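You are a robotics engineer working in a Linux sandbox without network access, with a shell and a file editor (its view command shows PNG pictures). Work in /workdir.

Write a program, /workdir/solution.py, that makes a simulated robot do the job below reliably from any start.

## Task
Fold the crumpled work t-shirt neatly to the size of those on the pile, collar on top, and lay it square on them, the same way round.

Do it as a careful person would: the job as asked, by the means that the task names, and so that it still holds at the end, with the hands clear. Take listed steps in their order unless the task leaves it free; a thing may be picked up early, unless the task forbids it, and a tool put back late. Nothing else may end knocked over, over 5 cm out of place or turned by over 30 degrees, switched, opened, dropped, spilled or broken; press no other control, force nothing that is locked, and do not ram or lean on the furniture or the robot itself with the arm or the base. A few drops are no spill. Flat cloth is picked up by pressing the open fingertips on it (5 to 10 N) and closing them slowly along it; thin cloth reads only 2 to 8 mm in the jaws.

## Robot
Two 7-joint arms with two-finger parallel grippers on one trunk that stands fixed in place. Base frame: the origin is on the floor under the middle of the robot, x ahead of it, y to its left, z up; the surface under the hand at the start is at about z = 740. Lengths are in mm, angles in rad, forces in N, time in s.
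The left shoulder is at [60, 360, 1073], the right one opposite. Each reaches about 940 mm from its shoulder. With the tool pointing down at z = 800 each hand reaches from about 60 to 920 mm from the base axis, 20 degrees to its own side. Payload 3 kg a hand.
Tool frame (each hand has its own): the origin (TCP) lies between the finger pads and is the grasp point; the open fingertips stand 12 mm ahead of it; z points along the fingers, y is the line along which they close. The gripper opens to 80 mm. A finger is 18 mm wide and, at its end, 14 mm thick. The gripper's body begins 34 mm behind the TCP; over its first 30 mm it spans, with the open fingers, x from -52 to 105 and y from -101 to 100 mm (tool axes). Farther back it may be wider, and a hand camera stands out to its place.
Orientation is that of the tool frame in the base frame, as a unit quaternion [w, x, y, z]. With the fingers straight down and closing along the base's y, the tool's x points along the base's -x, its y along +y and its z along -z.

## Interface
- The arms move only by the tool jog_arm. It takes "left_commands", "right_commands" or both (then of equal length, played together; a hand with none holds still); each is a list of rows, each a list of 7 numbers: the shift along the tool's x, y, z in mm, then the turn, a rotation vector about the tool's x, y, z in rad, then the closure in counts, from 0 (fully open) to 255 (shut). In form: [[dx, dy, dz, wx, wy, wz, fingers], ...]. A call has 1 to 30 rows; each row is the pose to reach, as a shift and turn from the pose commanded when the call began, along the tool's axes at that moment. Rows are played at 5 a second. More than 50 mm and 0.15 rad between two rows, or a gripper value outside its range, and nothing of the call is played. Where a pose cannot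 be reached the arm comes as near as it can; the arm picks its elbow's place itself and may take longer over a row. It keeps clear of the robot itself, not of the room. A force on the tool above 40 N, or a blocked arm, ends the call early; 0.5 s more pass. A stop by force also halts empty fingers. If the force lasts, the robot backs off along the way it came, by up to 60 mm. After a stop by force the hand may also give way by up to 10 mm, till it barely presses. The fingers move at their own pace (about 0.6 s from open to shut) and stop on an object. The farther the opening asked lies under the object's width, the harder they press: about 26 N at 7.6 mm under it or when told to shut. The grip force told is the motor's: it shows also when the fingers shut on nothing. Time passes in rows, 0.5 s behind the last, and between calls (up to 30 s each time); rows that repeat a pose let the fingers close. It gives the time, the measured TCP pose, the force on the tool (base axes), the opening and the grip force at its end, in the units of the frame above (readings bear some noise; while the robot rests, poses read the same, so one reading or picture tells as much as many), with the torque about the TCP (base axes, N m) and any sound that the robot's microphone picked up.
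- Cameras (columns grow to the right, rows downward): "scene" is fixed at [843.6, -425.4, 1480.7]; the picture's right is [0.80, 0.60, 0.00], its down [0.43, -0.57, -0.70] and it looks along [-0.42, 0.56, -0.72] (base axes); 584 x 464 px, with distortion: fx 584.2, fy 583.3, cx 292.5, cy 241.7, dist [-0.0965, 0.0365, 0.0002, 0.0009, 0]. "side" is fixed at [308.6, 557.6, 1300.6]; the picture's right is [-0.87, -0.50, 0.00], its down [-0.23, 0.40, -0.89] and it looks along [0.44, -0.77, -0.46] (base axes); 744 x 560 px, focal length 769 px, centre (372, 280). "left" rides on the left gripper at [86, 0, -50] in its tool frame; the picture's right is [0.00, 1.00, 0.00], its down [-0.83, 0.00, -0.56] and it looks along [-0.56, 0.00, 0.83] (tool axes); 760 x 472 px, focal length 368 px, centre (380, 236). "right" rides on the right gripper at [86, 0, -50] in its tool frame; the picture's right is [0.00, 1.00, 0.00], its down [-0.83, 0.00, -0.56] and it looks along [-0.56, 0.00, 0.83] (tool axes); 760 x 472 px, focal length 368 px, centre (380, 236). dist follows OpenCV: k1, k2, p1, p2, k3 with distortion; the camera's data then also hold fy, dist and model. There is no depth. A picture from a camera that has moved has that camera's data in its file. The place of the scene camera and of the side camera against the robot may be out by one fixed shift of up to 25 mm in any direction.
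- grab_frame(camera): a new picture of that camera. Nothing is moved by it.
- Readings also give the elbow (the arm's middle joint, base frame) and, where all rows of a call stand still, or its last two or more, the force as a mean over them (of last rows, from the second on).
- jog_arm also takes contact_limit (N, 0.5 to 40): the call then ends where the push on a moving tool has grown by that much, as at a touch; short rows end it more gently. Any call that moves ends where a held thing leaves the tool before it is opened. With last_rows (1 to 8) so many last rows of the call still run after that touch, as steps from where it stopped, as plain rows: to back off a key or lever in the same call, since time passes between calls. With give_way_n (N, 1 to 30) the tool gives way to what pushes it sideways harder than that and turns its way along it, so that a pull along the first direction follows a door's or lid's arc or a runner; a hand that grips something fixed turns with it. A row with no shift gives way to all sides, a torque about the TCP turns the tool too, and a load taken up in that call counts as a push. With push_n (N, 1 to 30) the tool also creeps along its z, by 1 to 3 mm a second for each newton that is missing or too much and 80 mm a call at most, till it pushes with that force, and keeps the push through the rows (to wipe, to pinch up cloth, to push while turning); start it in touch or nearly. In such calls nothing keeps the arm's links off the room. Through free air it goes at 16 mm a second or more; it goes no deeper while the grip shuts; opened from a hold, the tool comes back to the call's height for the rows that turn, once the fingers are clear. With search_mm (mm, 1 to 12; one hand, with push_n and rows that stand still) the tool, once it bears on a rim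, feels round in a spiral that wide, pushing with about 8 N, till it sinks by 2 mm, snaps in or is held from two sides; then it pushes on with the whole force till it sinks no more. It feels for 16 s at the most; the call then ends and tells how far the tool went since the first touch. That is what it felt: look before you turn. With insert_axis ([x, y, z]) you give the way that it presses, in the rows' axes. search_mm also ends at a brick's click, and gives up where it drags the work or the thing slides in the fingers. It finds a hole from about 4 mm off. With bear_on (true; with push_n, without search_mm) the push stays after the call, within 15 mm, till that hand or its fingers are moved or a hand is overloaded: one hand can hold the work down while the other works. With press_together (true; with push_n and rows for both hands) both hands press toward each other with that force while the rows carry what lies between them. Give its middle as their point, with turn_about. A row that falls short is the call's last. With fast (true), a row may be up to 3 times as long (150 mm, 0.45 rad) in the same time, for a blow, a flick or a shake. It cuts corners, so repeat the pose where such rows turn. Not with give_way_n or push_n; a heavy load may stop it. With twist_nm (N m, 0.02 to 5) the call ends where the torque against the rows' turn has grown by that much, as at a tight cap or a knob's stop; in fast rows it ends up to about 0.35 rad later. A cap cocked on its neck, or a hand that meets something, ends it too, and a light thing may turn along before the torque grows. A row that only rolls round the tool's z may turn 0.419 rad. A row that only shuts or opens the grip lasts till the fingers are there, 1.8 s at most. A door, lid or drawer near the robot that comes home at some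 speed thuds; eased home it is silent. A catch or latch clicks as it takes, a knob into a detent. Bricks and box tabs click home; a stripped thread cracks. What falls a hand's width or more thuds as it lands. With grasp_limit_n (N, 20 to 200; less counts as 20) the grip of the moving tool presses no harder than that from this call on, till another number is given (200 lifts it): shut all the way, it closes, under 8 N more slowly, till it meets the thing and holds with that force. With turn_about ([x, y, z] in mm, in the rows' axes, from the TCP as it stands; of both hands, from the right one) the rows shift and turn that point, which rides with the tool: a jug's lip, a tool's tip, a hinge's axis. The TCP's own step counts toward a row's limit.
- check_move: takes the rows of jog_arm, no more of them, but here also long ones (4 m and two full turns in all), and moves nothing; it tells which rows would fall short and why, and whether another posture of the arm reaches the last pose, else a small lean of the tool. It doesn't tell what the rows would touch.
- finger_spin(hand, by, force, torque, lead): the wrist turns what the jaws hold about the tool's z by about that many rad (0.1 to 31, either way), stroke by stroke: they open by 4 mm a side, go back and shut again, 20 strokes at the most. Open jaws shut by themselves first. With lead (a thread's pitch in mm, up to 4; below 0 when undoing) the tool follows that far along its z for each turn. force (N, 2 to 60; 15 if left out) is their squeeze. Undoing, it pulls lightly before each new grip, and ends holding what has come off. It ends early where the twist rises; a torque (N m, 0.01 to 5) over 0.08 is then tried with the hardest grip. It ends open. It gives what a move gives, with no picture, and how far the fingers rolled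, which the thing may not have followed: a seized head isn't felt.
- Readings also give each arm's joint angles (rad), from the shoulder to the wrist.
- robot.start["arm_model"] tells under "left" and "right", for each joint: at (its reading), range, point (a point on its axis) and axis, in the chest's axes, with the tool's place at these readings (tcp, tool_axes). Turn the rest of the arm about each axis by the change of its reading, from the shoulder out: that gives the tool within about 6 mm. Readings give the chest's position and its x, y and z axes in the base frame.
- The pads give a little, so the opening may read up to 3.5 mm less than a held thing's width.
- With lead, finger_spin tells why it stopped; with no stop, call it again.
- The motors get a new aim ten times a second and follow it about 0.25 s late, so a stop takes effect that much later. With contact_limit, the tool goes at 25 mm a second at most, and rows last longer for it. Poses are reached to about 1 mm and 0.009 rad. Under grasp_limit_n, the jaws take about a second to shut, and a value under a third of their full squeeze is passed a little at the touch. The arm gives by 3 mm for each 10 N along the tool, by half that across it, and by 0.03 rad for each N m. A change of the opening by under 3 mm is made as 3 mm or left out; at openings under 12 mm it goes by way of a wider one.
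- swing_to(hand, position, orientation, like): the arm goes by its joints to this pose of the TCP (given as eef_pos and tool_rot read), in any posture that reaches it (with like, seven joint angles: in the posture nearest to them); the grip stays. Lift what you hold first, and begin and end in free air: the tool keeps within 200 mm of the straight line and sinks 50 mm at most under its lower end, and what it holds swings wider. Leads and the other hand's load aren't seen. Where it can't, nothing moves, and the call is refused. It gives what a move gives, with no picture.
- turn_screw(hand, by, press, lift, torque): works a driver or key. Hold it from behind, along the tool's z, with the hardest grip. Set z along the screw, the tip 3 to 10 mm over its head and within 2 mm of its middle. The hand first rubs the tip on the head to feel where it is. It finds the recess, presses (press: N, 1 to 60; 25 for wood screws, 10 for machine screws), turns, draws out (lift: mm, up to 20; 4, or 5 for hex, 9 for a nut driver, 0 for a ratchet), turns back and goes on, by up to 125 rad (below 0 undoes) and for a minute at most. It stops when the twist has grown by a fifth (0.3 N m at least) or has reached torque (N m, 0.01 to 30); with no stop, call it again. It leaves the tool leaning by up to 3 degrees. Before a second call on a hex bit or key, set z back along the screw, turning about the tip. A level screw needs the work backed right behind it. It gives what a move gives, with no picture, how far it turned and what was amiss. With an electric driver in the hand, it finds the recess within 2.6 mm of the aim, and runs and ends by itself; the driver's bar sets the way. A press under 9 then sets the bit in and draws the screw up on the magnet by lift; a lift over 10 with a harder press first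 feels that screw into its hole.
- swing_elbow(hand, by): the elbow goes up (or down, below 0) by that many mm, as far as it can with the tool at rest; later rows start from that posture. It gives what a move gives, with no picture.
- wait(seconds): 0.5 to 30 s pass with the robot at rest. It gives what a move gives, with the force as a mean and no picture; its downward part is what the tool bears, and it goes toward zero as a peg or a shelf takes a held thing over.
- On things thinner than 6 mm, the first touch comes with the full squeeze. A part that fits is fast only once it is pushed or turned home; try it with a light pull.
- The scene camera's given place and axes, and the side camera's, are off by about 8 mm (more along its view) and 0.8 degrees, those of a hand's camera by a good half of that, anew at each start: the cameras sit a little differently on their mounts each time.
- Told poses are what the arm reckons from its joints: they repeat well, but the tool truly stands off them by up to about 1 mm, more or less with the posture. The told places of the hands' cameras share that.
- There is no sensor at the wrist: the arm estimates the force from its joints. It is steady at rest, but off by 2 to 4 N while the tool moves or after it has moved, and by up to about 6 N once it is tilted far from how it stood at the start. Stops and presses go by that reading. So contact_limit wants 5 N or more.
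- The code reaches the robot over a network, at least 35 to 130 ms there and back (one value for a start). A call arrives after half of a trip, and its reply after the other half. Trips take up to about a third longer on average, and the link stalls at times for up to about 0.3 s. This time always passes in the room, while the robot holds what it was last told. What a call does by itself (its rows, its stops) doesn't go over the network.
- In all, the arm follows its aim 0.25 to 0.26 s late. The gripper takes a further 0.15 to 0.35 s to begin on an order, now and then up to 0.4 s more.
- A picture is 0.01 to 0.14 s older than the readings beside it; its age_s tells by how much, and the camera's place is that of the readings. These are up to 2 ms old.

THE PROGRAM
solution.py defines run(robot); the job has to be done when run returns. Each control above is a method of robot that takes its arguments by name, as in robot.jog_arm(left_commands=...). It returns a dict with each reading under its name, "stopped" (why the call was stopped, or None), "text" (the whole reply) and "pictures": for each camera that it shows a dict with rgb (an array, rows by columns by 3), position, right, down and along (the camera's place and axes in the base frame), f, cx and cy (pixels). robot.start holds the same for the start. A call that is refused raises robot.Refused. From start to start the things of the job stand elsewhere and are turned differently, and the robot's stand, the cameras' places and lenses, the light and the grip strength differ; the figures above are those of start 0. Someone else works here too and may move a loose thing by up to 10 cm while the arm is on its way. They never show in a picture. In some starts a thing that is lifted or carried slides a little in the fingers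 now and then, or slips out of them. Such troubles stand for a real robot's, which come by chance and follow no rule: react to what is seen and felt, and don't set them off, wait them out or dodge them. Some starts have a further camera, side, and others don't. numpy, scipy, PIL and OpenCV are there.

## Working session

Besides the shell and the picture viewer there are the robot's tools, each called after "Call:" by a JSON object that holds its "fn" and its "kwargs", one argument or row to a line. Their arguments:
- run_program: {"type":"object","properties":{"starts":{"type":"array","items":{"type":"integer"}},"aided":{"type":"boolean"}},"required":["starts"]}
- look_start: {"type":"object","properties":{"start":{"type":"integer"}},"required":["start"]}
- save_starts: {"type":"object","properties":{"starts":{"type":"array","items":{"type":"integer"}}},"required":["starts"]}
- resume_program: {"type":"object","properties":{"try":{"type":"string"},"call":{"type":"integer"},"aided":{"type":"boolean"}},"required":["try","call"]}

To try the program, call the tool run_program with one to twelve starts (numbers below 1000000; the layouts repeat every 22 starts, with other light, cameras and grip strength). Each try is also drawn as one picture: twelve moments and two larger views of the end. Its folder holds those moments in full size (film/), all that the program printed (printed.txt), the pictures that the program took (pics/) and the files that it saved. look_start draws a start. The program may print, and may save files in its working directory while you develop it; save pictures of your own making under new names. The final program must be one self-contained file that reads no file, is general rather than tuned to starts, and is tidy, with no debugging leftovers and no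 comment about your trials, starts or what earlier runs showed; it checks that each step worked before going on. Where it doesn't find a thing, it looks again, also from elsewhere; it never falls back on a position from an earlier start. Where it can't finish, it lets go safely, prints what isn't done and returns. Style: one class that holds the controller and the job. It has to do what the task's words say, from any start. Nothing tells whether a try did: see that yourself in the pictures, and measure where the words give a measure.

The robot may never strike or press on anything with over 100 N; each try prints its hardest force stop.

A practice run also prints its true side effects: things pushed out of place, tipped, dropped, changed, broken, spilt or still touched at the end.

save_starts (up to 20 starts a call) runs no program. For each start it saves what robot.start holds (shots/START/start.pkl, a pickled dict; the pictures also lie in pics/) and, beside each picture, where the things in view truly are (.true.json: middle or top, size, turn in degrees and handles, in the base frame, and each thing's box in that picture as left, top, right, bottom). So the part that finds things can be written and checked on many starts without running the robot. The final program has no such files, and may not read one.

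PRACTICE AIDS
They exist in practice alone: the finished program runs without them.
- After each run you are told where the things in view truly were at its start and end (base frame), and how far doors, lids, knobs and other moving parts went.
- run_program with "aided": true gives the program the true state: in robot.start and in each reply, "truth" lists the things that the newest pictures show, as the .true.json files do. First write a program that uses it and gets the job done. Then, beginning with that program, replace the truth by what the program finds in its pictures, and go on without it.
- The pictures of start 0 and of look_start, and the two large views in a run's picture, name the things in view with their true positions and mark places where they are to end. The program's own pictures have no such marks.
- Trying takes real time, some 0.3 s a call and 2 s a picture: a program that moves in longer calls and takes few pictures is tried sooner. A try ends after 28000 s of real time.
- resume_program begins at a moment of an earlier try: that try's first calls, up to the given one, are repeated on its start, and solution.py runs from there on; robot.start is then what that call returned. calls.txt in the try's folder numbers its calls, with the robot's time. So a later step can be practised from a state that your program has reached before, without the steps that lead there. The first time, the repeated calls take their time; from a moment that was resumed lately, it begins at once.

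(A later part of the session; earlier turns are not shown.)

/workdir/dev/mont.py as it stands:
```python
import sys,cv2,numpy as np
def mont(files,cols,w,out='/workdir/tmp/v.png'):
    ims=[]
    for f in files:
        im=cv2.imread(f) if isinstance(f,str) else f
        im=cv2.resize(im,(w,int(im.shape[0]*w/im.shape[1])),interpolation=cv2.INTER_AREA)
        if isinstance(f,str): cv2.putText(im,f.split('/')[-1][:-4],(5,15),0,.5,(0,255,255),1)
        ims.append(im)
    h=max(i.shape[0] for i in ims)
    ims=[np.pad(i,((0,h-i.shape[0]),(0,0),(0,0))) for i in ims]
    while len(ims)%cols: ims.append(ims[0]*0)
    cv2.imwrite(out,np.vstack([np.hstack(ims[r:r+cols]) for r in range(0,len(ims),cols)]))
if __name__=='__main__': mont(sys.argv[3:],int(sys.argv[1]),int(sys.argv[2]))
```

```bash
cd /workdir; cat dev/pv.py; cat dev/rv.py | head -40; ls runs/066_start22/pics | head -8; python3 dev/pv.py 066 28:130,28:186,41:126,41:180,30:124,30:171,22:162,22:213,37:175,37:222,27:122,27:177 4
```

```text
"""pv.py RUN start:time[,start:time...] [cols res x0 x1 y0 y1 z] : the last look at or before each sim time"""
import sys,glob,re; sys.path.insert(0,'/workdir/dev')
from ortho import *
from mont import mont
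a=sys.argv
cols=int(a[3]) if len(a)>3 else 4; res=float(a[4]) if len(a)>4 else 2.6
box=tuple(map(float,a[5:9])) if len(a)>8 else (350,1030,-320,600); z=float(a[9]) if len(a)>9 else 745
ims=[]
for it in a[2].split(','):
    n,t=it.split(':'); d=f'/workdir/runs/{a[1]}_start{n}'
    times=[float(l.split()[1]) for l in open(d+'/calls.txt') if 'grab_frame' in l]
    fs=[f for f in sorted(glob.glob(d+'/pics/*.png')) if '/000_' not in f]
    fs=[f for f,k in zip(fs,times) if k<=float(t)+1]
    f=fs[-1]; im=grid(ortho(load(f),z,res,box),res,box,100)[:,:,::-1].copy(); im=cv2.convertScaleAbs(im,alpha=1.25)
    cv2.putText(im,f'{n}@{t} '+f.split('/')[-1][:-4],(30,26),0,.5,(255,255,255),1); ims.append(im)
mont(ims,cols,ims[0].shape[1]); print(len(ims),'views')
"""rv.py RUN starts(comma or all) picks(comma of indices, may be negative) [cols res x0 x1 y0 y1 z]"""
import sys,glob; sys.path.insert(0,'/workdir/dev')
from ortho import *
from mont import mont
a=sys.argv; dirs=sorted(glob.glob(f'/workdir/runs/{a[1]}_start*'),key=lambda d:int(d.split('start')[-1]))
if a[2]!='all': dirs=[f'/workdir/runs/{a[1]}_start{n}' for n in a[2].split(',')]
cols=int(a[4]) if len(a)>4 else 4; res=float(a[5]) if len(a)>5 else 2.3
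box=tuple(map(float,a[6:10])) if len(a)>9 else (380,1020,-320,580); z=float(a[10]) if len(a)>10 else 745
ims=[]
for d in dirs:
    fs=[f for f in sorted(glob.glob(d+'/pics/*.png')) if '/000_' not in f]
    for k in (range(len(fs)) if a[3]=='all' else map(int,a[3].split(','))):
        if -len(fs)<=k<len(fs):
            im=grid(ortho(load(fs[k]),z,res,box),res,box,100)[:,:,::-1].copy()
            im=cv2.convertScaleAbs(im,alpha=1.25)
            cv2.putText(im,d.split('start')[-1]+': #'+str(k%len(fs))+' '+fs[k].split('/')[-1][:-4],(30,26),0,.5,(255,255,255),1); ims.append(im)
mont(ims,cols,ims[0].shape[1]); print(len(ims),'views')
000_left.json
000_left.png
000_right.json
000_right.png
000_scene.json
000_scene.png
000_side.json
000_side.png
12 views
```

View /workdir/tmp/v.png

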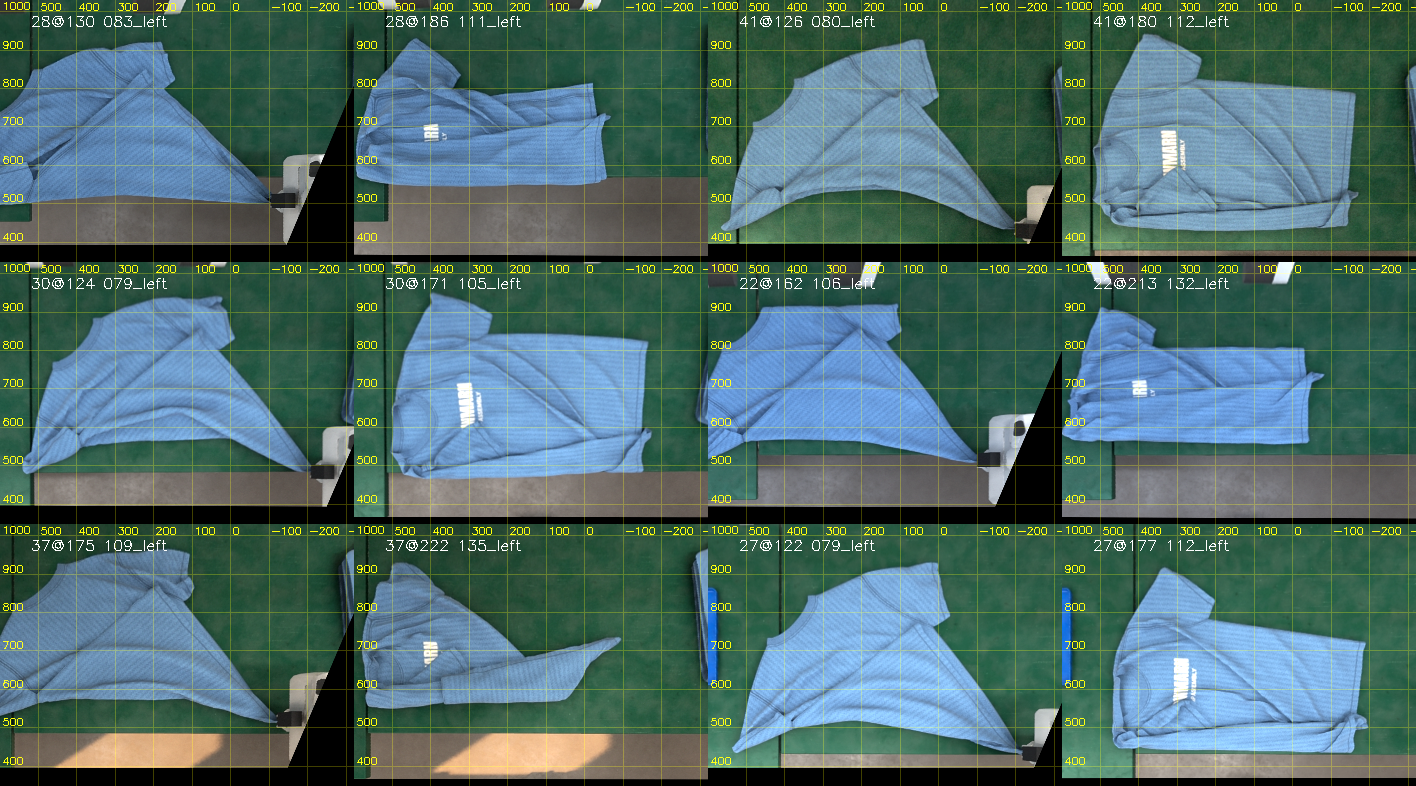

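```bash
cd /workdir; python3 dev/pv.py 066 22:121,29:120,29:159,33:130,33:173,32:129,32:171,37:131,24:113,36:124,41:290,41:334,33:232,33:270,30:289,30:334 4 2.8 350 1030 -320 680
```

```text
16 views
```

View /workdir/tmp/v.png

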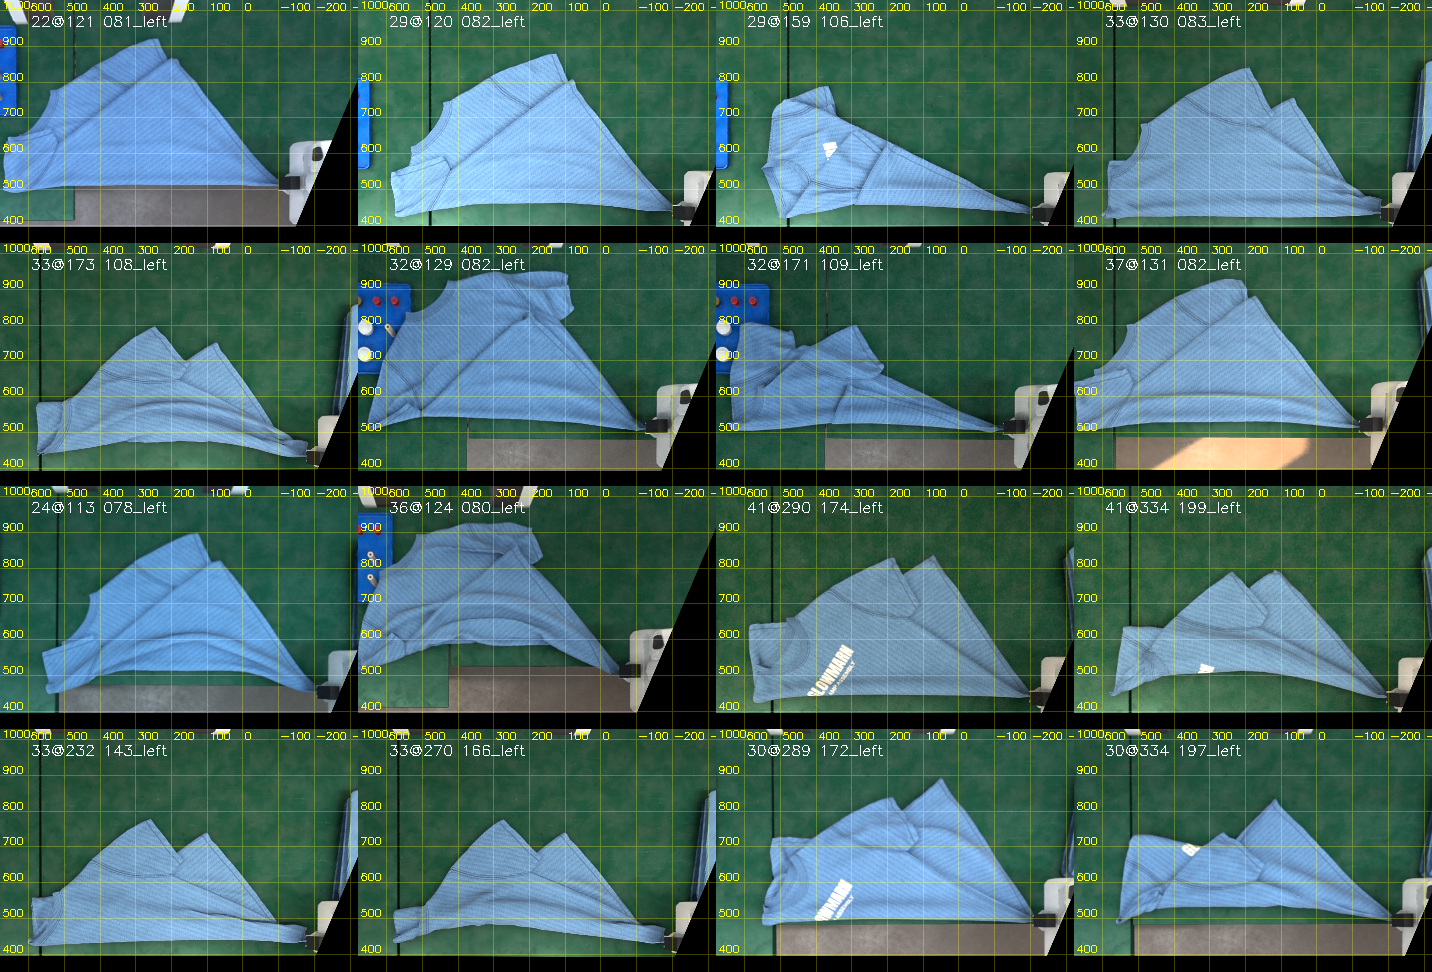

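```bash
cd /workdir; ls dev; grep -n "def take_side" -A22 dev/main_v4.py; grep -n "def open_out" -A40 dev/main_v4.py | head -70; cat dev/pinches.py
```

```text
base.py
col.py
e1.py
e10.py
e11.py
e12.py
e13.py
e14.py
e15.py
e16.py
e17.py
e18.py
e19.py
e2.py
e20.py
e21.py
e22.py
e23.py
e24.py
e25.py
e26.py
e27.py
e28.py
e29.py
e3.py
e30.py
e31.py
e32.py
e33.py
e4.py
e5.py
e6.py
e7.py
e8.py
e9.py
hook.py
kin.py
last.sh
lib.py
main.py
main_v2.py
main_v3.py
main_v4.py
main_v5.py
mk.sh
mock.py
mont.py
ortho.py
outl.py
ov.py
p1.py
p2.py
p3.py
p4.py
p5.py
p6.py
p7.py
pinches.py
pv.py
raw.py
rv.py
sv.py
t1.py
t2.py
t3.py
t4.py
t5.py
top.sh
523:    def take_side(self):
524-        """Take the shoulder on the side of the held hem corner, and lay the shirt out by both."""
525-        self.swing(LEFT, [560, self.hem + 480, 1280], 0, (-10, 0))
526-        seen = self.see_shirt(self.picture(LEFT))
527-        tips = seen and self.neck(seen[0], 50, 40)
528-        if tips is None:
529-            raise RuntimeError('the collar does not show on the spread shirt')
530-        points = self.outline(seen[0])
531-        for distance in (100, 70, 40):
532-            point = self.on_shoulder(points, tips, distance)
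533-            spot = self.inside(seen[0], point, 28)
534-            if self.pinch_attitude(LEFT, spot, [0]):
535-                break
536-        self.note('shoulder', distance, spot)
537-        self.pinch({LEFT: (spot, spot - point, [0, -180])})
538-        self.lift_by_side(560)
539-        self.lay_by_side(self.stretch(635, 20), 70 + .9 * distance, min(self.near + HALF_WIDTH, 600))
540-
541-    # ---------------------------------------------------------------- folding
542-
543-    def lift_by_side(self, span):
544-        """Hang the shirt from a shoulder in the left hand and a hem corner in the right."""
545-        y = {RIGHT: self.hem + 18, LEFT: self.hem + 18 + span}
import sys,glob,re
import numpy as np
rows=[]
for d in sorted(glob.glob(f'/workdir/runs/{sys.argv[1]}_start*'),key=lambda d:int(d.split('start')[-1])):
    L=open(d+'/log.txt').read().splitlines(); ctx=''
    M=[]
    for l in L:
        m=re.match(r'(\d+)   \. (\S+) l:\[(.*?)\] F\[(.*?)\] w(\S+) r:\[(.*?)\] F\[(.*?)\] w(\S+)',l)
        if m: M.append((int(m[1]),m[2],{'l':(m[3],m[4],float(m[5])),'r':(m[6],m[7],float(m[8]))},ctx))
        elif re.match(r'\d+ (heap|tail|shoulder|marks|flat|strip|package)',l): ctx=l.split()[1]
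    for i in range(1,len(M)):
        for h in 'lr':
            if M[i][1]=='pinch' and M[i-1][2][h][2]>25 and M[i][2][h][2]<20:
                later=[]
                for j in range(i+1,len(M)):
                    if M[j][2][h][2]>20: break
                    later.append(M[j][2][h][2])
                rows.append((M[i][3],h,d.split('start')[-1],M[i][0],M[i][2][h][0],M[i-1][2][h][1],M[i][2][h][2],min(later) if later else None))
for r in sorted(rows,key=lambda r:r[:2]):
    if len(sys.argv)<3 or r[0] in sys.argv[2:]: print(*r)
```

```bash
cd /workdir; for s in 41 40 27 30; do echo "== $s"; awk '/shoulder/{c=11} c>0{print; c--}' runs/066_start$s/log.txt | cut -c1-190 | head -36; done
```

```text
== 41
126 shoulder 100 [844 277]
130   . pinch l:[844 277 760] F[1, 1, 0] w49.7 r:[442 -186 774] F[2, -1, -1] w3.5 
132   . pinch l:[844 277 755] F[-2, 2, 5] w49.7 r:[441 -187 774] F[2, -1, -1] w3.5 
135   . pinch l:[845 276 755] F[0, 1, 8] w1.4 r:[441 -187 774] F[2, -1, -1] w3.5 
135 missed [left]
137   . pinch l:[844 276 780] F[1, 1, 1] w49.9 r:[442 -187 774] F[1, -2, -1] w3.5 
138   . pinch l:[836 275 761] F[0, 1, 0] w58.0 r:[442 -186 774] F[0, -1, 0] w3.5 
140   . pinch l:[837 274 755] F[-2, 2, 8] w58.0 r:[441 -186 774] F[0, -1, 0] w3.5 
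147   . pinch l:[838 275 756] F[0, 1, 8] w3.0 r:[441 -186 774] F[0, -1, 0] w3.5 
151   . lift_by_side l:[642 381 1366] F[1, 1, -1] w2.5 r:[641 -169 1385] F[0, -1, -3] w3.5 
152   . stretch l:[642 381 1366] F[0, 1, -1] w2.5 r:[641 -169 1384] F[-1, -1, -4] w3.5 
671 shoulder 100 [867 271]
676   . pinch l:[864 270 759] F[1, 1, 0] w49.9 r:[441 -189 774] F[0, -2, 0] w3.2 
677   . pinch l:[866 271 756] F[-3, 2, 7] w49.9 r:[441 -189 774] F[0, -2, 0] w3.2 
684   . pinch l:[867 271 756] F[-1, 2, 7] w4.8 r:[441 -189 774] F[1, -2, 0] w3.2 
688   . lift_by_side l:[644 379 1366] F[1, 0, -3] w2.5 r:[638 -169 1384] F[-2, -1, -3] w3.2 
690   . stretch l:[643 379 1366] F[0, 0, -2] w2.5 r:[638 -169 1385] F[-1, 0, -3] w3.2 
691   . stretch l:[644 399 1366] F[2, 0, -1] w2.5 r:[638 -169 1385] F[-1, 0, -4] w3.2 
692   . stretch l:[644 399 1366] F[1, 0, -1] w2.5 r:[638 -169 1385] F[-1, 0, -4] w3.2 
692 pull 568 -0.3
693   . stretch l:[643 418 1366] F[1, 0, -1] w2.5 r:[638 -169 1385] F[-1, 0, -3] w3.2 
694   . stretch l:[643 418 1366] F[1, 0, -1] w2.5 r:[638 -169 1385] F[-1, 0, -3] w3.2 
    shirt, neck, shoulder, sleeve, hem = self.open_out()
                                         ~~~~~~~~~~~~~^^
  File "solution.py", line 928, in open_out
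    return self.turn_face_down()
           ~~~~~~~~~~~~~~~~~~~^^
  File "solution.py", line 665, in turn_face_down
    spots = self.take_far_side(marks[1], marks[3])
  File "solution.py", line 653, in take_far_side
    return self.pinch({LEFT: (shoulder + [-6, -15], [-.4, -1], [0, -180]),
           ~~~~~~~~~~^^^^^^^^^^^^^^^^^^^^^^^^^^^^^^^^^^^^^^^^^^^^^^^^^^^^^
                       RIGHT: (hem + [-14, 16], [-.4, 1], [0, 180])})
                       ^^^^^^^^^^^^^^^^^^^^^^^^^^^^^^^^^^^^^^^^^^^^^^
  File "solution.py", line 247, in pinch
    self.move(**{h: paths[h][2 if attempt else 1:] for h in hands})
== 40
129 shoulder 100 [796 310]
133   . pinch l:[797 310 760] F[-1, -2, -1] w49.9 r:[442 -200 774] F[1, 2, -1] w2.2 
134   . pinch l:[798 310 755] F[-5, -1, 7] w49.9 r:[442 -200 774] F[1, 2, -1] w2.2 
137   . pinch l:[799 310 755] F[-1, -2, 7] w0.0 r:[442 -200 774] F[1, 2, -1] w2.2 
137 missed [left]
139   . pinch l:[798 310 780] F[0, -1, -2] w49.6 r:[442 -200 774] F[1, 2, 0] w2.2 
140   . pinch l:[789 307 760] F[-3, -1, 0] w57.6 r:[442 -200 774] F[1, 2, 0] w2.2 
142   . pinch l:[791 307 755] F[-7, -2, 6] w57.6 r:[442 -200 774] F[1, 2, 0] w2.2 
149   . pinch l:[792 307 755] F[-3, -2, 6] w3.2 r:[442 -200 774] F[1, 2, 0] w2.2 
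153   . lift_by_side l:[639 369 1366] F[-2, -1, -3] w2.6 r:[639 -182 1386] F[0, 2, 0] w2.2 
154   . stretch l:[639 369 1365] F[-2, -1, -2] w2.6 r:[640 -181 1385] F[1, 2, 0] w2.2 
215 shoulder 100 [861 261]
220   . pinch l:[859 261 760] F[-1, 0, -1] w50.2 r:[440 -200 774] F[2, 0, 0] w2.2 
221   . pinch l:[860 261 756] F[-4, 0, 6] w50.2 r:[440 -200 775] F[2, 0, 0] w2.2 
224   . pinch l:[861 260 755] F[-5, -2, 7] w2.2 r:[440 -200 775] F[2, 0, 0] w2.2 
228   . lift_by_side l:[641 366 1365] F[0, -4, -2] w2.2 r:[641 -180 1384] F[-1, 0, -2] w2.2 
230   . stretch l:[641 366 1365] F[0, -3, -2] w2.2 r:[641 -180 1384] F[0, 0, -2] w2.2 
231   . stretch l:[641 386 1365] F[1, -1, -2] w2.2 r:[641 -180 1384] F[-1, 0, -2] w2.2 
232   . stretch l:[641 386 1365] F[1, -1, -2] w2.2 r:[641 -180 1384] F[-1, 0, -2] w2.2 
232 pull 566 -1
233   . stretch l:[642 406 1365] F[-1, -3, -4] w2.2 r:[641 -180 1384] F[0, 0, -2] w2.2 
234   . stretch l:[642 406 1365] F[-1, -3, -4] w2.2 r:[641 -180 1384] F[0, 0, -2] w2.2 
473 shoulder 100 [838 276]
477   . pinch l:[837 276 760] F[-1, -1, -1] w49.6 r:[442 -200 774] F[2, 2, 0] w4.8 
479   . pinch l:[838 275 755] F[-4, -2, 6] w49.6 r:[442 -200 774] F[2, 2, 0] w4.8 
486   . pinch l:[838 276 755] F[-2, -1, 7] w5.4 r:[442 -200 774] F[2, 2, 0] w4.8 
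487   . lift_by_side l:[830 275 834] F[-2, -1, -2] w0.0 r:[434 -200 858] F[0, 1, -2] w4.8 stopped in row 3 (left hand): the held thing left the tool; the commanded pose is now the measured o
487 TROUBLE a move was stopped: stopped in row 3 (left hand): the held thing left the tool; the commanded pose is now the measured one
489   . free_hands l:[830 276 834] F[-2, -1, -2] w79.7 r:[434 -200 858] F[0, 1, -2] w4.8 
490   . free_hands l:[828 276 964] F[0, -1, -3] w79.7 r:[434 -200 858] F[0, 1, -2] w4.8 
494   . spread l:[400 540 1150] F[0, 0, -2] w79.7 r:[434 -200 858] F[1, 2, -1] w4.8 
499   . hang_and_trail l:[400 540 1150] F[-1, 0, -1] w79.7 r:[581 189 1540] F[0, 1, -1] w4.5 
501   . hang_and_trail l:[400 540 1150] F[-1, -1, -1] w79.7 r:[581 190 1540] F[0, 2, 0] w4.5 
550 shoulder 100 [788 312]
555   . pinch l:[787 312 759] F[1, 1, 1] w50.2 r:[441 -200 774] F[2, 1, 0] w4.5 
556   . pinch l:[788 312 755] F[-5, 1, 8] w50.2 r:[441 -200 775] F[2, 1, 0] w4.5 
== 27
122 shoulder 100 [858 245]
126   . pinch l:[856 245 760] F[-2, 0, 0] w49.7 r:[441 -199 775] F[0, 0, 0] w3.7 
127   . pinch l:[857 245 755] F[-6, 2, 6] w49.7 r:[441 -199 775] F[0, 0, 0] w3.7 
130   . pinch l:[858 244 755] F[-3, 1, 6] w0.0 r:[441 -199 775] F[0, 0, 0] w3.7 
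130 missed [left]
132   . pinch l:[857 245 780] F[-2, 1, -1] w50.3 r:[441 -199 775] F[0, 0, 0] w3.7 
133   . pinch l:[851 242 760] F[-1, 1, 1] w58.3 r:[441 -199 775] F[0, 0, 0] w3.7 
134   . pinch l:[851 242 755] F[-1, 2, 3] w58.3 r:[441 -199 775] F[0, 0, 0] w3.7 
141   . pinch l:[852 242 755] F[-3, 2, 7] w2.6 r:[441 -199 775] F[0, 0, 0] w3.7 
146   . lift_by_side l:[639 365 1366] F[0, -2, -1] w2.4 r:[639 -180 1384] F[0, 1, -1] w3.7 
147   . stretch l:[639 365 1366] F[0, -2, 0] w2.4 r:[639 -180 1384] F[0, 1, 0] w3.7 
338 shoulder 100 [739 341]
342   . pinch l:[739 341 760] F[-2, -2, 2] w50.2 r:[443 -199 772] F[1, 0, 0] w2.5 
343   . pinch l:[739 341 755] F[-4, -1, 4] w50.2 r:[443 -199 772] F[1, 0, 0] w2.5 
350   . pinch l:[740 340 755] F[-3, -3, 7] w6.1 r:[443 -199 772] F[1, 0, 0] w2.5 
354   . lift_by_side l:[641 370 1366] F[-1, 1, -2] w5.9 r:[642 -182 1384] F[0, 1, -1] w2.5 
355   . stretch l:[641 370 1366] F[-1, 0, -1] w5.9 r:[642 -182 1384] F[-1, 1, -1] w2.5 
356   . stretch l:[642 390 1366] F[0, -1, -1] w5.9 r:[642 -182 1384] F[-1, 1, -1] w2.5 
357   . stretch l:[642 390 1366] F[0, -1, -1] w5.9 r:[642 -182 1384] F[-1, 1, -1] w2.5 
357 pull 572 0.7
358   . stretch l:[641 410 1367] F[-2, 0, 1] w5.9 r:[642 -182 1384] F[0, 1, -1] w2.5 
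359   . stretch l:[641 410 1367] F[-2, 0, 1] w5.9 r:[642 -182 1384] F[0, 1, -1] w2.5 
== 30
124 shoulder 100 [895 259]
128   . pinch l:[891 258 760] F[-1, 2, 0] w50.2 r:[481 -201 772] F[0, -1, 1] w2.6 
130   . pinch l:[893 258 757] F[-4, 0, 7] w50.2 r:[481 -201 772] F[1, -1, 1] w2.6 
136   . pinch l:[894 259 757] F[-3, 1, 6] w4.0 r:[481 -201 772] F[1, -1, 1] w2.6 
141   . lift_by_side l:[644 367 1366] F[-1, 1, 0] w1.7 r:[641 -183 1384] F[0, -2, 0] w2.6 
142   . stretch l:[644 367 1366] F[-1, 1, 0] w1.7 r:[641 -183 1384] F[0, -2, 0] w2.6 
143   . stretch l:[644 388 1367] F[-1, 1, 0] w1.7 r:[641 -183 1384] F[0, -2, 0] w2.6 
145   . stretch l:[644 388 1367] F[-1, 1, 1] w1.7 r:[641 -183 1384] F[0, -2, 0] w2.6 
145 pull 570 0.05
146   . stretch l:[644 407 1367] F[0, 1, 0] w1.7 r:[641 -183 1384] F[0, -2, 0] w2.6 
147   . stretch l:[644 407 1367] F[0, 1, 0] w1.7 r:[641 -183 1384] F[0, -2, 0] w2.6 
    shirt, neck, shoulder, sleeve, hem = self.open_out()
                                         ~~~~~~~~~~~~~^^
  File "solution.py", line 927, in open_out
    self.spread(-1 if tries % 4 == 0 else 1)
    ~~~~~~~~~~~^^^^^^^^^^^^^^^^^^^^^^^^^^^^^
  File "solution.py", line 602, in spread
    self.take_side(*self.lay_open())
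                    ~~~~~~~~~~~~~^^
  File "solution.py", line 562, in lay_open
    self.lay_diagonal()
    ~~~~~~~~~~~~~~~~~^^
```

```bash
cd /workdir; python3 dev/pinches.py 066 shoulder marks flat strip package | cut -c1-90; for r in 043 044 045 046 047 048; do ls -d runs/${r}_* 2>/dev/null | wc -l; done
```

```text
flat l 24 256 780 416 755 -1, 0, 4 2.9 2.5
flat l 24 278 820 300 755 -4, -1, 6 2.7 2.7
flat l 27 480 754 436 755 -2, 0, 4 2.8 2.8
flat l 27 499 778 306 755 -3, -1, 6 3.0 3.0
flat r 24 256 808 -195 755 -2, 0, 3 3.0 2.9
flat r 27 480 792 -169 755 -2, 0, 5 3.6 3.8
marks l 24 215 799 422 755 -2, -3, 8 3.4 3.4
marks l 27 403 763 454 755 -2, -1, 4 2.8 2.6
marks l 27 442 770 411 755 -3, 2, 6 3.7 3.6
marks l 32 396 665 490 755 -4, -1, 6 2.3 2.3
marks l 41 735 745 462 755 -3, 1, 7 2.3 2.3
marks r 24 215 795 -140 755 0, 0, 4 3.2 3.0
marks r 27 403 819 -106 755 0, -1, 6 3.6 2.8
marks r 27 442 822 -186 755 -3, -2, 7 3.0 2.8
marks r 32 396 508 -107 755 0, 0, 1 2.3 2.0
marks r 41 735 810 -141 756 -2, -3, 8 3.9 3.7
package l 24 399 684 153 761 0, -1, 3 5.3 4.6
package l 27 606 669 171 757 -1, 0, 3 4.6 4.1
package r 24 399 496 151 763 1, -1, 4 5.1 4.6
package r 27 606 449 192 760 0, -2, 4 6.6 6.2
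shoulder l 22 170 898 360 758 -2, -2, 6 2.0 2.0
shoulder l 22 333 724 567 755 -3, -2, 9 2.3 2.3
shoulder l 24 165 886 262 756 -5, -1, 8 2.1 1.9
shoulder l 27 130 858 244 755 -6, 2, 6 0.0 None
shoulder l 27 141 852 242 755 -1, 2, 3 2.6 2.4
shoulder l 27 350 740 340 755 -4, -1, 4 6.1 5.8
shoulder l 28 142 871 418 756 -2, -1, 6 3.4 1.8
shoulder l 28 414 901 428 757 -3, 0, 7 1.9 None
shoulder l 28 420 894 426 757 -1, 1, 6 2.3 2.2
shoulder l 29 223 814 307 755 -3, 2, 5 1.3 None
shoulder l 29 234 808 304 755 -1, 1, 8 2.6 2.6
shoulder l 29 423 832 313 755 -1, 1, 3 1.6 None
shoulder l 29 433 825 310 755 -3, 1, 9 3.1 2.6
shoulder l 30 136 894 259 757 -4, 0, 7 4.0 1.7
shoulder l 32 546 763 406 757 -4, -1, 6 4.7 3.9
shoulder l 33 752 842 309 755 -2, -1, 4 1.6 None
shoulder l 33 764 835 306 756 0, -2, 4 2.5 None
shoulder l 36 134 900 417 757 -2, 1, 4 2.2 2.2
shoulder l 37 184 905 411 758 -3, 0, 6 2.2 2.2
shoulder l 37 335 870 412 756 0, -1, 4 0.0 None
shoulder l 37 346 864 409 756 -2, 0, 5 2.5 2.3
shoulder l 37 565 904 356 760 -2, -1, 6 1.8 None
shoulder l 37 577 898 355 759 -2, -1, 6 2.6 2.4
shoulder l 40 137 799 310 755 -5, -1, 7 0.0 None
shoulder l 40 149 792 307 755 -7, -2, 6 3.2 1.3
shoulder l 40 224 861 260 755 -4, 0, 6 2.2 2.2
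shoulder l 40 486 838 276 755 -4, -2, 6 5.4 0.0
shoulder l 40 563 788 312 755 -5, 1, 8 5.4 0.0
shoulder l 40 699 843 262 755 -4, 0, 8 2.2 0.0
shoulder l 41 135 845 276 755 -2, 2, 5 1.4 None
shoulder l 41 147 838 275 756 -2, 2, 8 3.0 2.5
shoulder l 41 684 867 271 756 -3, 2, 7 4.8 2.5
strip l 24 301 660 -185 758 -1, -1, 4 4.6 2.9
strip l 27 519 678 -163 755 -1, 0, 2 0.0 None
strip l 27 530 675 -156 755 -3, 1, 7 2.4 2.3
strip r 24 318 499 -171 757 -1, -2, 4 4.4 4.2
strip r 27 541 451 -164 757 0, -2, 2 5.0 4.9
12
12
12
1
1
1
```

```bash
cd /workdir; for r in $(ls runs | cut -d_ -f1 | sort -u | sed -n '28,58p'); do n=$(ls -d runs/${r}_* | wc -l); sh=$(cat runs/${r}_*/log.txt 2>/dev/null | grep -c ' shoulder '); mk=$(cat runs/${r}_*/log.txt 2>/dev/null| grep -c ' marks '); st=$(cat runs/${r}_*/log.txt 2>/dev/null| grep -c ' strip '); echo $r n=$n shoulder=$sh marks=$mk strip=$st; done
```

```text
030 n=1 shoulder=0 marks=0 strip=0
031 n=1 shoulder=0 marks=0 strip=0
032 n=1 shoulder=0 marks=0 strip=0
033 n=1 shoulder=0 marks=0 strip=0
034 n=1 shoulder=0 marks=0 strip=0
035 n=1 shoulder=0 marks=0 strip=0
036 n=1 shoulder=0 marks=0 strip=0
037 n=1 shoulder=0 marks=0 strip=0
038 n=1 shoulder=0 marks=0 strip=0
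039 n=1 shoulder=0 marks=0 strip=0
040 n=1 shoulder=0 marks=0 strip=0
041 n=1 shoulder=0 marks=0 strip=0
042 n=1 shoulder=0 marks=0 strip=0
043 n=12 shoulder=0 marks=0 strip=0
044 n=12 shoulder=11 marks=14 strip=0
045 n=12 shoulder=18 marks=24 strip=1
046 n=1 shoulder=0 marks=1 strip=0
047 n=1 shoulder=0 marks=0 strip=0
048 n=1 shoulder=0 marks=0 strip=0
049 n=1 shoulder=0 marks=0 strip=0
050 n=1 shoulder=0 marks=1 strip=1
051 n=1 shoulder=0 marks=1 strip=1
052 n=1 shoulder=0 marks=0 strip=0
053 n=1 shoulder=0 marks=0 strip=0
054 n=1 shoulder=0 marks=0 strip=0
055 n=1 shoulder=0 marks=1 strip=1
056 n=1 shoulder=0 marks=1 strip=1
057 n=1 shoulder=0 marks=0 strip=0
058 n=1 shoulder=0 marks=0 strip=0
059 n=1 shoulder=0 marks=0 strip=0
060 n=1 shoulder=0 marks=0 strip=0
```

```bash
cd /workdir; python3 dev/pinches.py 044 shoulder | cut -c1-90; echo; python3 dev/pinches.py 045 shoulder | cut -c1-90; for d in runs/045_*; do echo "== $d"; grep -v '^[0-9]*   [.TP] ' $d/log.txt | grep -E 'shoulder|marks|TROUBLE|flat|white|Error' | cut -c1-130 | head -14; done
```

```text
shoulder l 0 100 904 236 758 -4, 1, 5 2.4 2.8
shoulder l 1 93 858 231 755 -4, 0, 7 3.5 3.2
shoulder l 3 108 903 219 757 -2, -2, 4 2.5 2.1
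shoulder l 4 89 886 265 756 -2, 0, 4 2.2 1.9
shoulder l 5 93 717 329 755 -1, -1, 5 2.2 2.2
shoulder l 7 133 888 179 757 1, 1, 7 2.6 2.6
shoulder l 8 109 858 261 755 -2, -1, 8 0.4 None
shoulder l 9 102 785 306 755 -3, -1, 5 3.0 3.0
shoulder l 10 102 866 265 756 -4, 0, 8 2.1 1.8
shoulder l 11 105 837 273 754 -6, -2, 7 2.5 2.3

shoulder l 12 107 882 257 757 -2, 3, 7 0.0 None
shoulder l 12 120 873 255 756 -4, 2, 6 1.6 0.0
shoulder l 12 294 878 265 757 -4, 3, 7 0.0 None
shoulder l 12 308 869 265 756 -5, 1, 6 2.3 1.8
shoulder l 13 120 862 285 756 -3, 0, 5 1.5 1.1
shoulder l 15 115 861 232 756 -4, 0, 8 2.5 2.3
shoulder l 15 363 694 436 757 -2, -1, 6 2.5 2.2
shoulder l 16 120 869 252 756 -2, 2, 4 0.0 None
shoulder l 16 133 861 251 756 -1, 1, 5 2.2 1.9
shoulder l 16 275 752 356 755 -3, 1, 6 1.9 1.9
shoulder l 17 108 830 299 756 -6, 0, 6 0.4 None
shoulder l 17 120 821 296 756 -5, -1, 6 1.6 0.8
shoulder l 17 280 671 517 756 -2, 0, 3 3.2 2.8
shoulder l 18 113 866 257 756 -3, -1, 6 2.4 2.2
shoulder l 19 115 856 282 755 -2, 1, 5 0.0 None
shoulder l 19 128 848 282 755 -4, 0, 6 1.8 0.0
shoulder l 19 363 774 343 755 -2, 2, 4 2.9 2.6
shoulder l 20 110 889 266 757 0, 1, 6 1.7 0.0
shoulder l 20 279 893 294 757 -2, 1, 6 0.0 None
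shoulder l 20 291 885 294 757 -3, -1, 6 2.7 1.7
shoulder l 21 112 889 258 756 -1, 1, 3 0.0 None
shoulder l 21 125 880 257 756 -1, 1, 5 1.8 1.8
shoulder l 21 290 784 339 755 -4, 0, 7 3.0 2.8
shoulder l 22 110 888 219 757 -3, 0, 5 2.7 2.7
shoulder l 23 266 868 269 756 -3, 1, 6 3.2 2.3
== runs/045_start12
99 shoulder 100 [882 257]
124 TROUBLE the cloth slipped from the left hand
171 TROUBLE the lowest point of the shirt was not found
286 shoulder 100 [878 266]
344 marks [579 479] -3.93 [784 432] [929 390] [796 -150] area 233328
344 white 3796
386 marks [635 444] -4.81 [840 395] [952 278] [844 -179] area 248436
386 white 0
386 flat [-161 -159 -161 -161 -159] [283 287 209 205 213] [317 -166] [209 -623]
    self.fold_far_side(shirt, neck, shoulder, hem)
    spots, paths = self.take_far_side(shoulder, hem), {}
    return self.pinch({LEFT: (shoulder + [-6, -13], [-.4, -1], [0, -180]),
    if s.state['clock']>s.limit: raise TimeoutError('dev limit')
TimeoutError: dev limit
== runs/045_start13
107 shoulder 100 [861 286]
157 TROUBLE the collar does not show on the flat shirt
191 TROUBLE the lowest point of the shirt was not found
303 TROUBLE the left hand did not catch the cloth
348 TROUBLE the lowest point of the shirt was not found
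    raise RuntimeError(f"a move was stopped: {self.state['stopped']}")
RuntimeError: a move was stopped: stopped in row 8 (right hand): the force on the tool passed its limit at 40 N (the readings are 
== runs/045_start14
70 TROUBLE a move was stopped: stopped in row 4 (left hand): the force on the tool passed its limit at 40 N (the readings are from
124 TROUBLE the lowest point of the shirt was not found
166 TROUBLE the lowest point of the shirt was not found
207 TROUBLE the lowest point of the shirt was not found
    raise RuntimeError('the pile did not slide within reach of both hands')
RuntimeError: the pile did not slide within reach of both hands
== runs/045_start15
102 shoulder 100 [860 232]
149 marks [724 462] -9.76 [911 374] [936 344] [776 -221] area 261200
149 white 5736
190 marks [589 511] 5.31 [790 466] [925 376] [858 -150] area 265204
190 white 0
190 flat [-131 -129 -127 -123 -113] [303 329 265 265 267] [336 -135] [268 -661]
241 TROUBLE the left hand did not catch the cloth
350 shoulder 100 [693 438]
398 TROUBLE the collar does not show on the flat shirt
    if s.state['clock']>s.limit: raise TimeoutError('dev limit')
TimeoutError: dev limit
== runs/045_start16
108 shoulder 100 [869 252]
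167 TROUBLE the collar does not show on the flat shirt
263 shoulder 100 [751 357]
311 marks [559 516] 5.67 [764 481] [929 368] [814 -158] area 274316
311 white 0
363 marks [561 506] -1.78 [762 453] [922 324] [814 -169] area 267280
363 white 5936
403 marks [567 489] 0.41 [766 430] [907 310] [802 -200] area 266100
403 white 0
403 flat [-145 -147 -149 -147 -141] [261 321 235 241 233] [340 -179] [235 -688]
    self.fold_far_side(shirt, neck, shoulder, hem)
    spots, paths = self.take_far_side(shoulder, hem), {}
    return self.pinch({LEFT: (shoulder + [-6, -13], [-.4, -1], [0, -180]),
    if s.state['clock']>s.limit: raise TimeoutError('dev limit')
== runs/045_start17
96 shoulder 100 [829 300]
161 marks [680 34] 16.79 [858 -32] [905 -76] [917 -234] area 93844
161 TROUBLE the shirt does not lie flat
267 shoulder 100 [671 519]
320 TROUBLE the shirt has not the shape that was expected
422 TROUBLE the collar does not show on the spread shirt
    raise RuntimeError('the collar does not show on the spread shirt')
RuntimeError: the collar does not show on the spread shirt
    if s.state['clock']>s.limit: raise TimeoutError('dev limit')
TimeoutError: dev limit
== runs/045_start18
100 shoulder 100 [866 257]
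148 marks [587 498] 2.88 [790 456] [945 364] [816 -158] area 257416
148 white 5056
188 marks [585 469] 2.75 [784 416] [919 326] [815 -208] area 263580
188 white 0
188 flat [-145 -147 -149 -145 -141] [273 323 243 241 235] [334 -143] [230 -677]
257 TROUBLE the right hand did not reach [ 465. -175.  877.]
364 TROUBLE the collar does not show on the spread shirt
    if s.state['clock']>s.limit: raise TimeoutError('dev limit')
TimeoutError: dev limit
== runs/045_start19
106 shoulder 100 [856 284]
132 TROUBLE the cloth slipped from the left hand
249 TROUBLE the collar does not show on the spread shirt
351 shoulder 100 [774 344]
398 marks [577 511] 3.69 [776 456] [873 400] [518 -154] area 146404
398 TROUBLE the shirt does not lie flat
    if s.state['clock']>s.limit: raise TimeoutError('dev limit')
TimeoutError: dev limit
== runs/045_start20
97 shoulder 100 [890 268]
114 TROUBLE the cloth slipped from the left hand
160 TROUBLE the lowest point of the shirt was not found
267 shoulder 40 [894 296]
328 marks [593 500] 5.44 [798 463] [958 372] [827 -166] area 246848
328 white 2340
370 marks [623 503] 2.33 [824 451] [965 350] [886 -199] area 289580
370 white 0
370 flat [-147 -149 -151 -151 -143] [287 333 263 265 263] [342 -153] [263 -702]
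413 marks [603 522] -3.54 [806 469] [942 362] [852 -163] area 259860
413 white 5708
    shirt, neck, shoulder, sleeve, hem = self.turn_face_down()
    spots = self.take_far_side(marks[1], marks[3])
    return self.pinch({LEFT: (shoulder + [-6, -13], [-.4, -1], [0, -180]),
== runs/045_start21
103 shoulder 100 [889 260]
161 TROUBLE the collar does not show on the flat shirt
181 TROUBLE a move was stopped: stopped in row 11 (left hand): the held thing left the tool; the commanded pose is now the measure
281 shoulder 100 [783 341]
324 marks [563 521] 4.89 [770 495] [943 398] [850 -133] area 261788
324 white 0
366 marks [591 495] -3.04 [790 436] [948 320] [786 -195] area 256004
366 white 5980
411 marks [593 496] -1.78 [796 444] [944 316] [840 -168] area 257716
411 white 0
411 flat [-127 -127 -129 -127 -127] [269 325 237 239 247] [351 -180] [247 -664]
    self.fold_sleeve(shoulder, sleeve)
    if s.state['clock']>s.limit: raise TimeoutError('dev limit')
TimeoutError: dev limit
== runs/045_start22
97 shoulder 100 [889 220]
142 marks [721 459] -12.6 [904 363] [951 296] [744 -183] area 217216
142 white 4632
181 marks [607 479] 2.51 [808 431] [939 338] [876 -181] area 251824
181 white 0
181 flat [-113 -103 -125 -107 -101] [297 339 267 269 269] [332 -141] [269 -660]
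223 marks [569 504] -1.51 [770 447] [920 334] [810 -172] area 216448
223 white 2708
265 marks [629 503] 3.74 [828 450] [931 368] [870 -146] area 248584
265 white 0
265 flat [-137 -131 -123 -123 -123] [257 309 239 243 245] [302 -135] [241 -649]
297 TROUBLE a move was stopped: stopped in row 1 (left hand): the force on the tool passed its limit at 40 N (the readings are fro
401 TROUBLE the collar does not show on the spread shirt
    if s.state['clock']>s.limit: raise TimeoutError('dev limit')
== runs/045_start23
45 TROUBLE a move was stopped: stopped in row 3 (right hand): the held thing left the tool; the commanded pose is now the measured
151 TROUBLE the collar does not show on the spread shirt
254 shoulder 100 [868 269]
300 marks [563 518] 1.57 [766 472] [937 380] [794 -163] area 268572
300 white 3932
340 marks [565 492] -1.81 [764 434] [926 304] [784 -214] area 270516
340 white 0
340 flat [-141 -143 -147 -145 -141] [261 341 231 227 223] [361 -188] [219 -706]
394 marks [549 512] 0 [750 459] [919 340] [784 -188] area 266676
394 white 4788
    shirt, neck, shoulder, sleeve, hem = self.turn_face_down()
    if s.state['clock']>s.limit: raise TimeoutError('dev limit')
TimeoutError: dev limit
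```

```bash
cd /workdir; python3 dev/pv.py 066 29:214,29:266,40:215,40:259,29:415,29:465,28:405,28:459,37:327,37:385,24:158,24:199,27:338,27:387,41:671,41:718 4 2.8 350 1030 -320 680
```

```text
16 views
```

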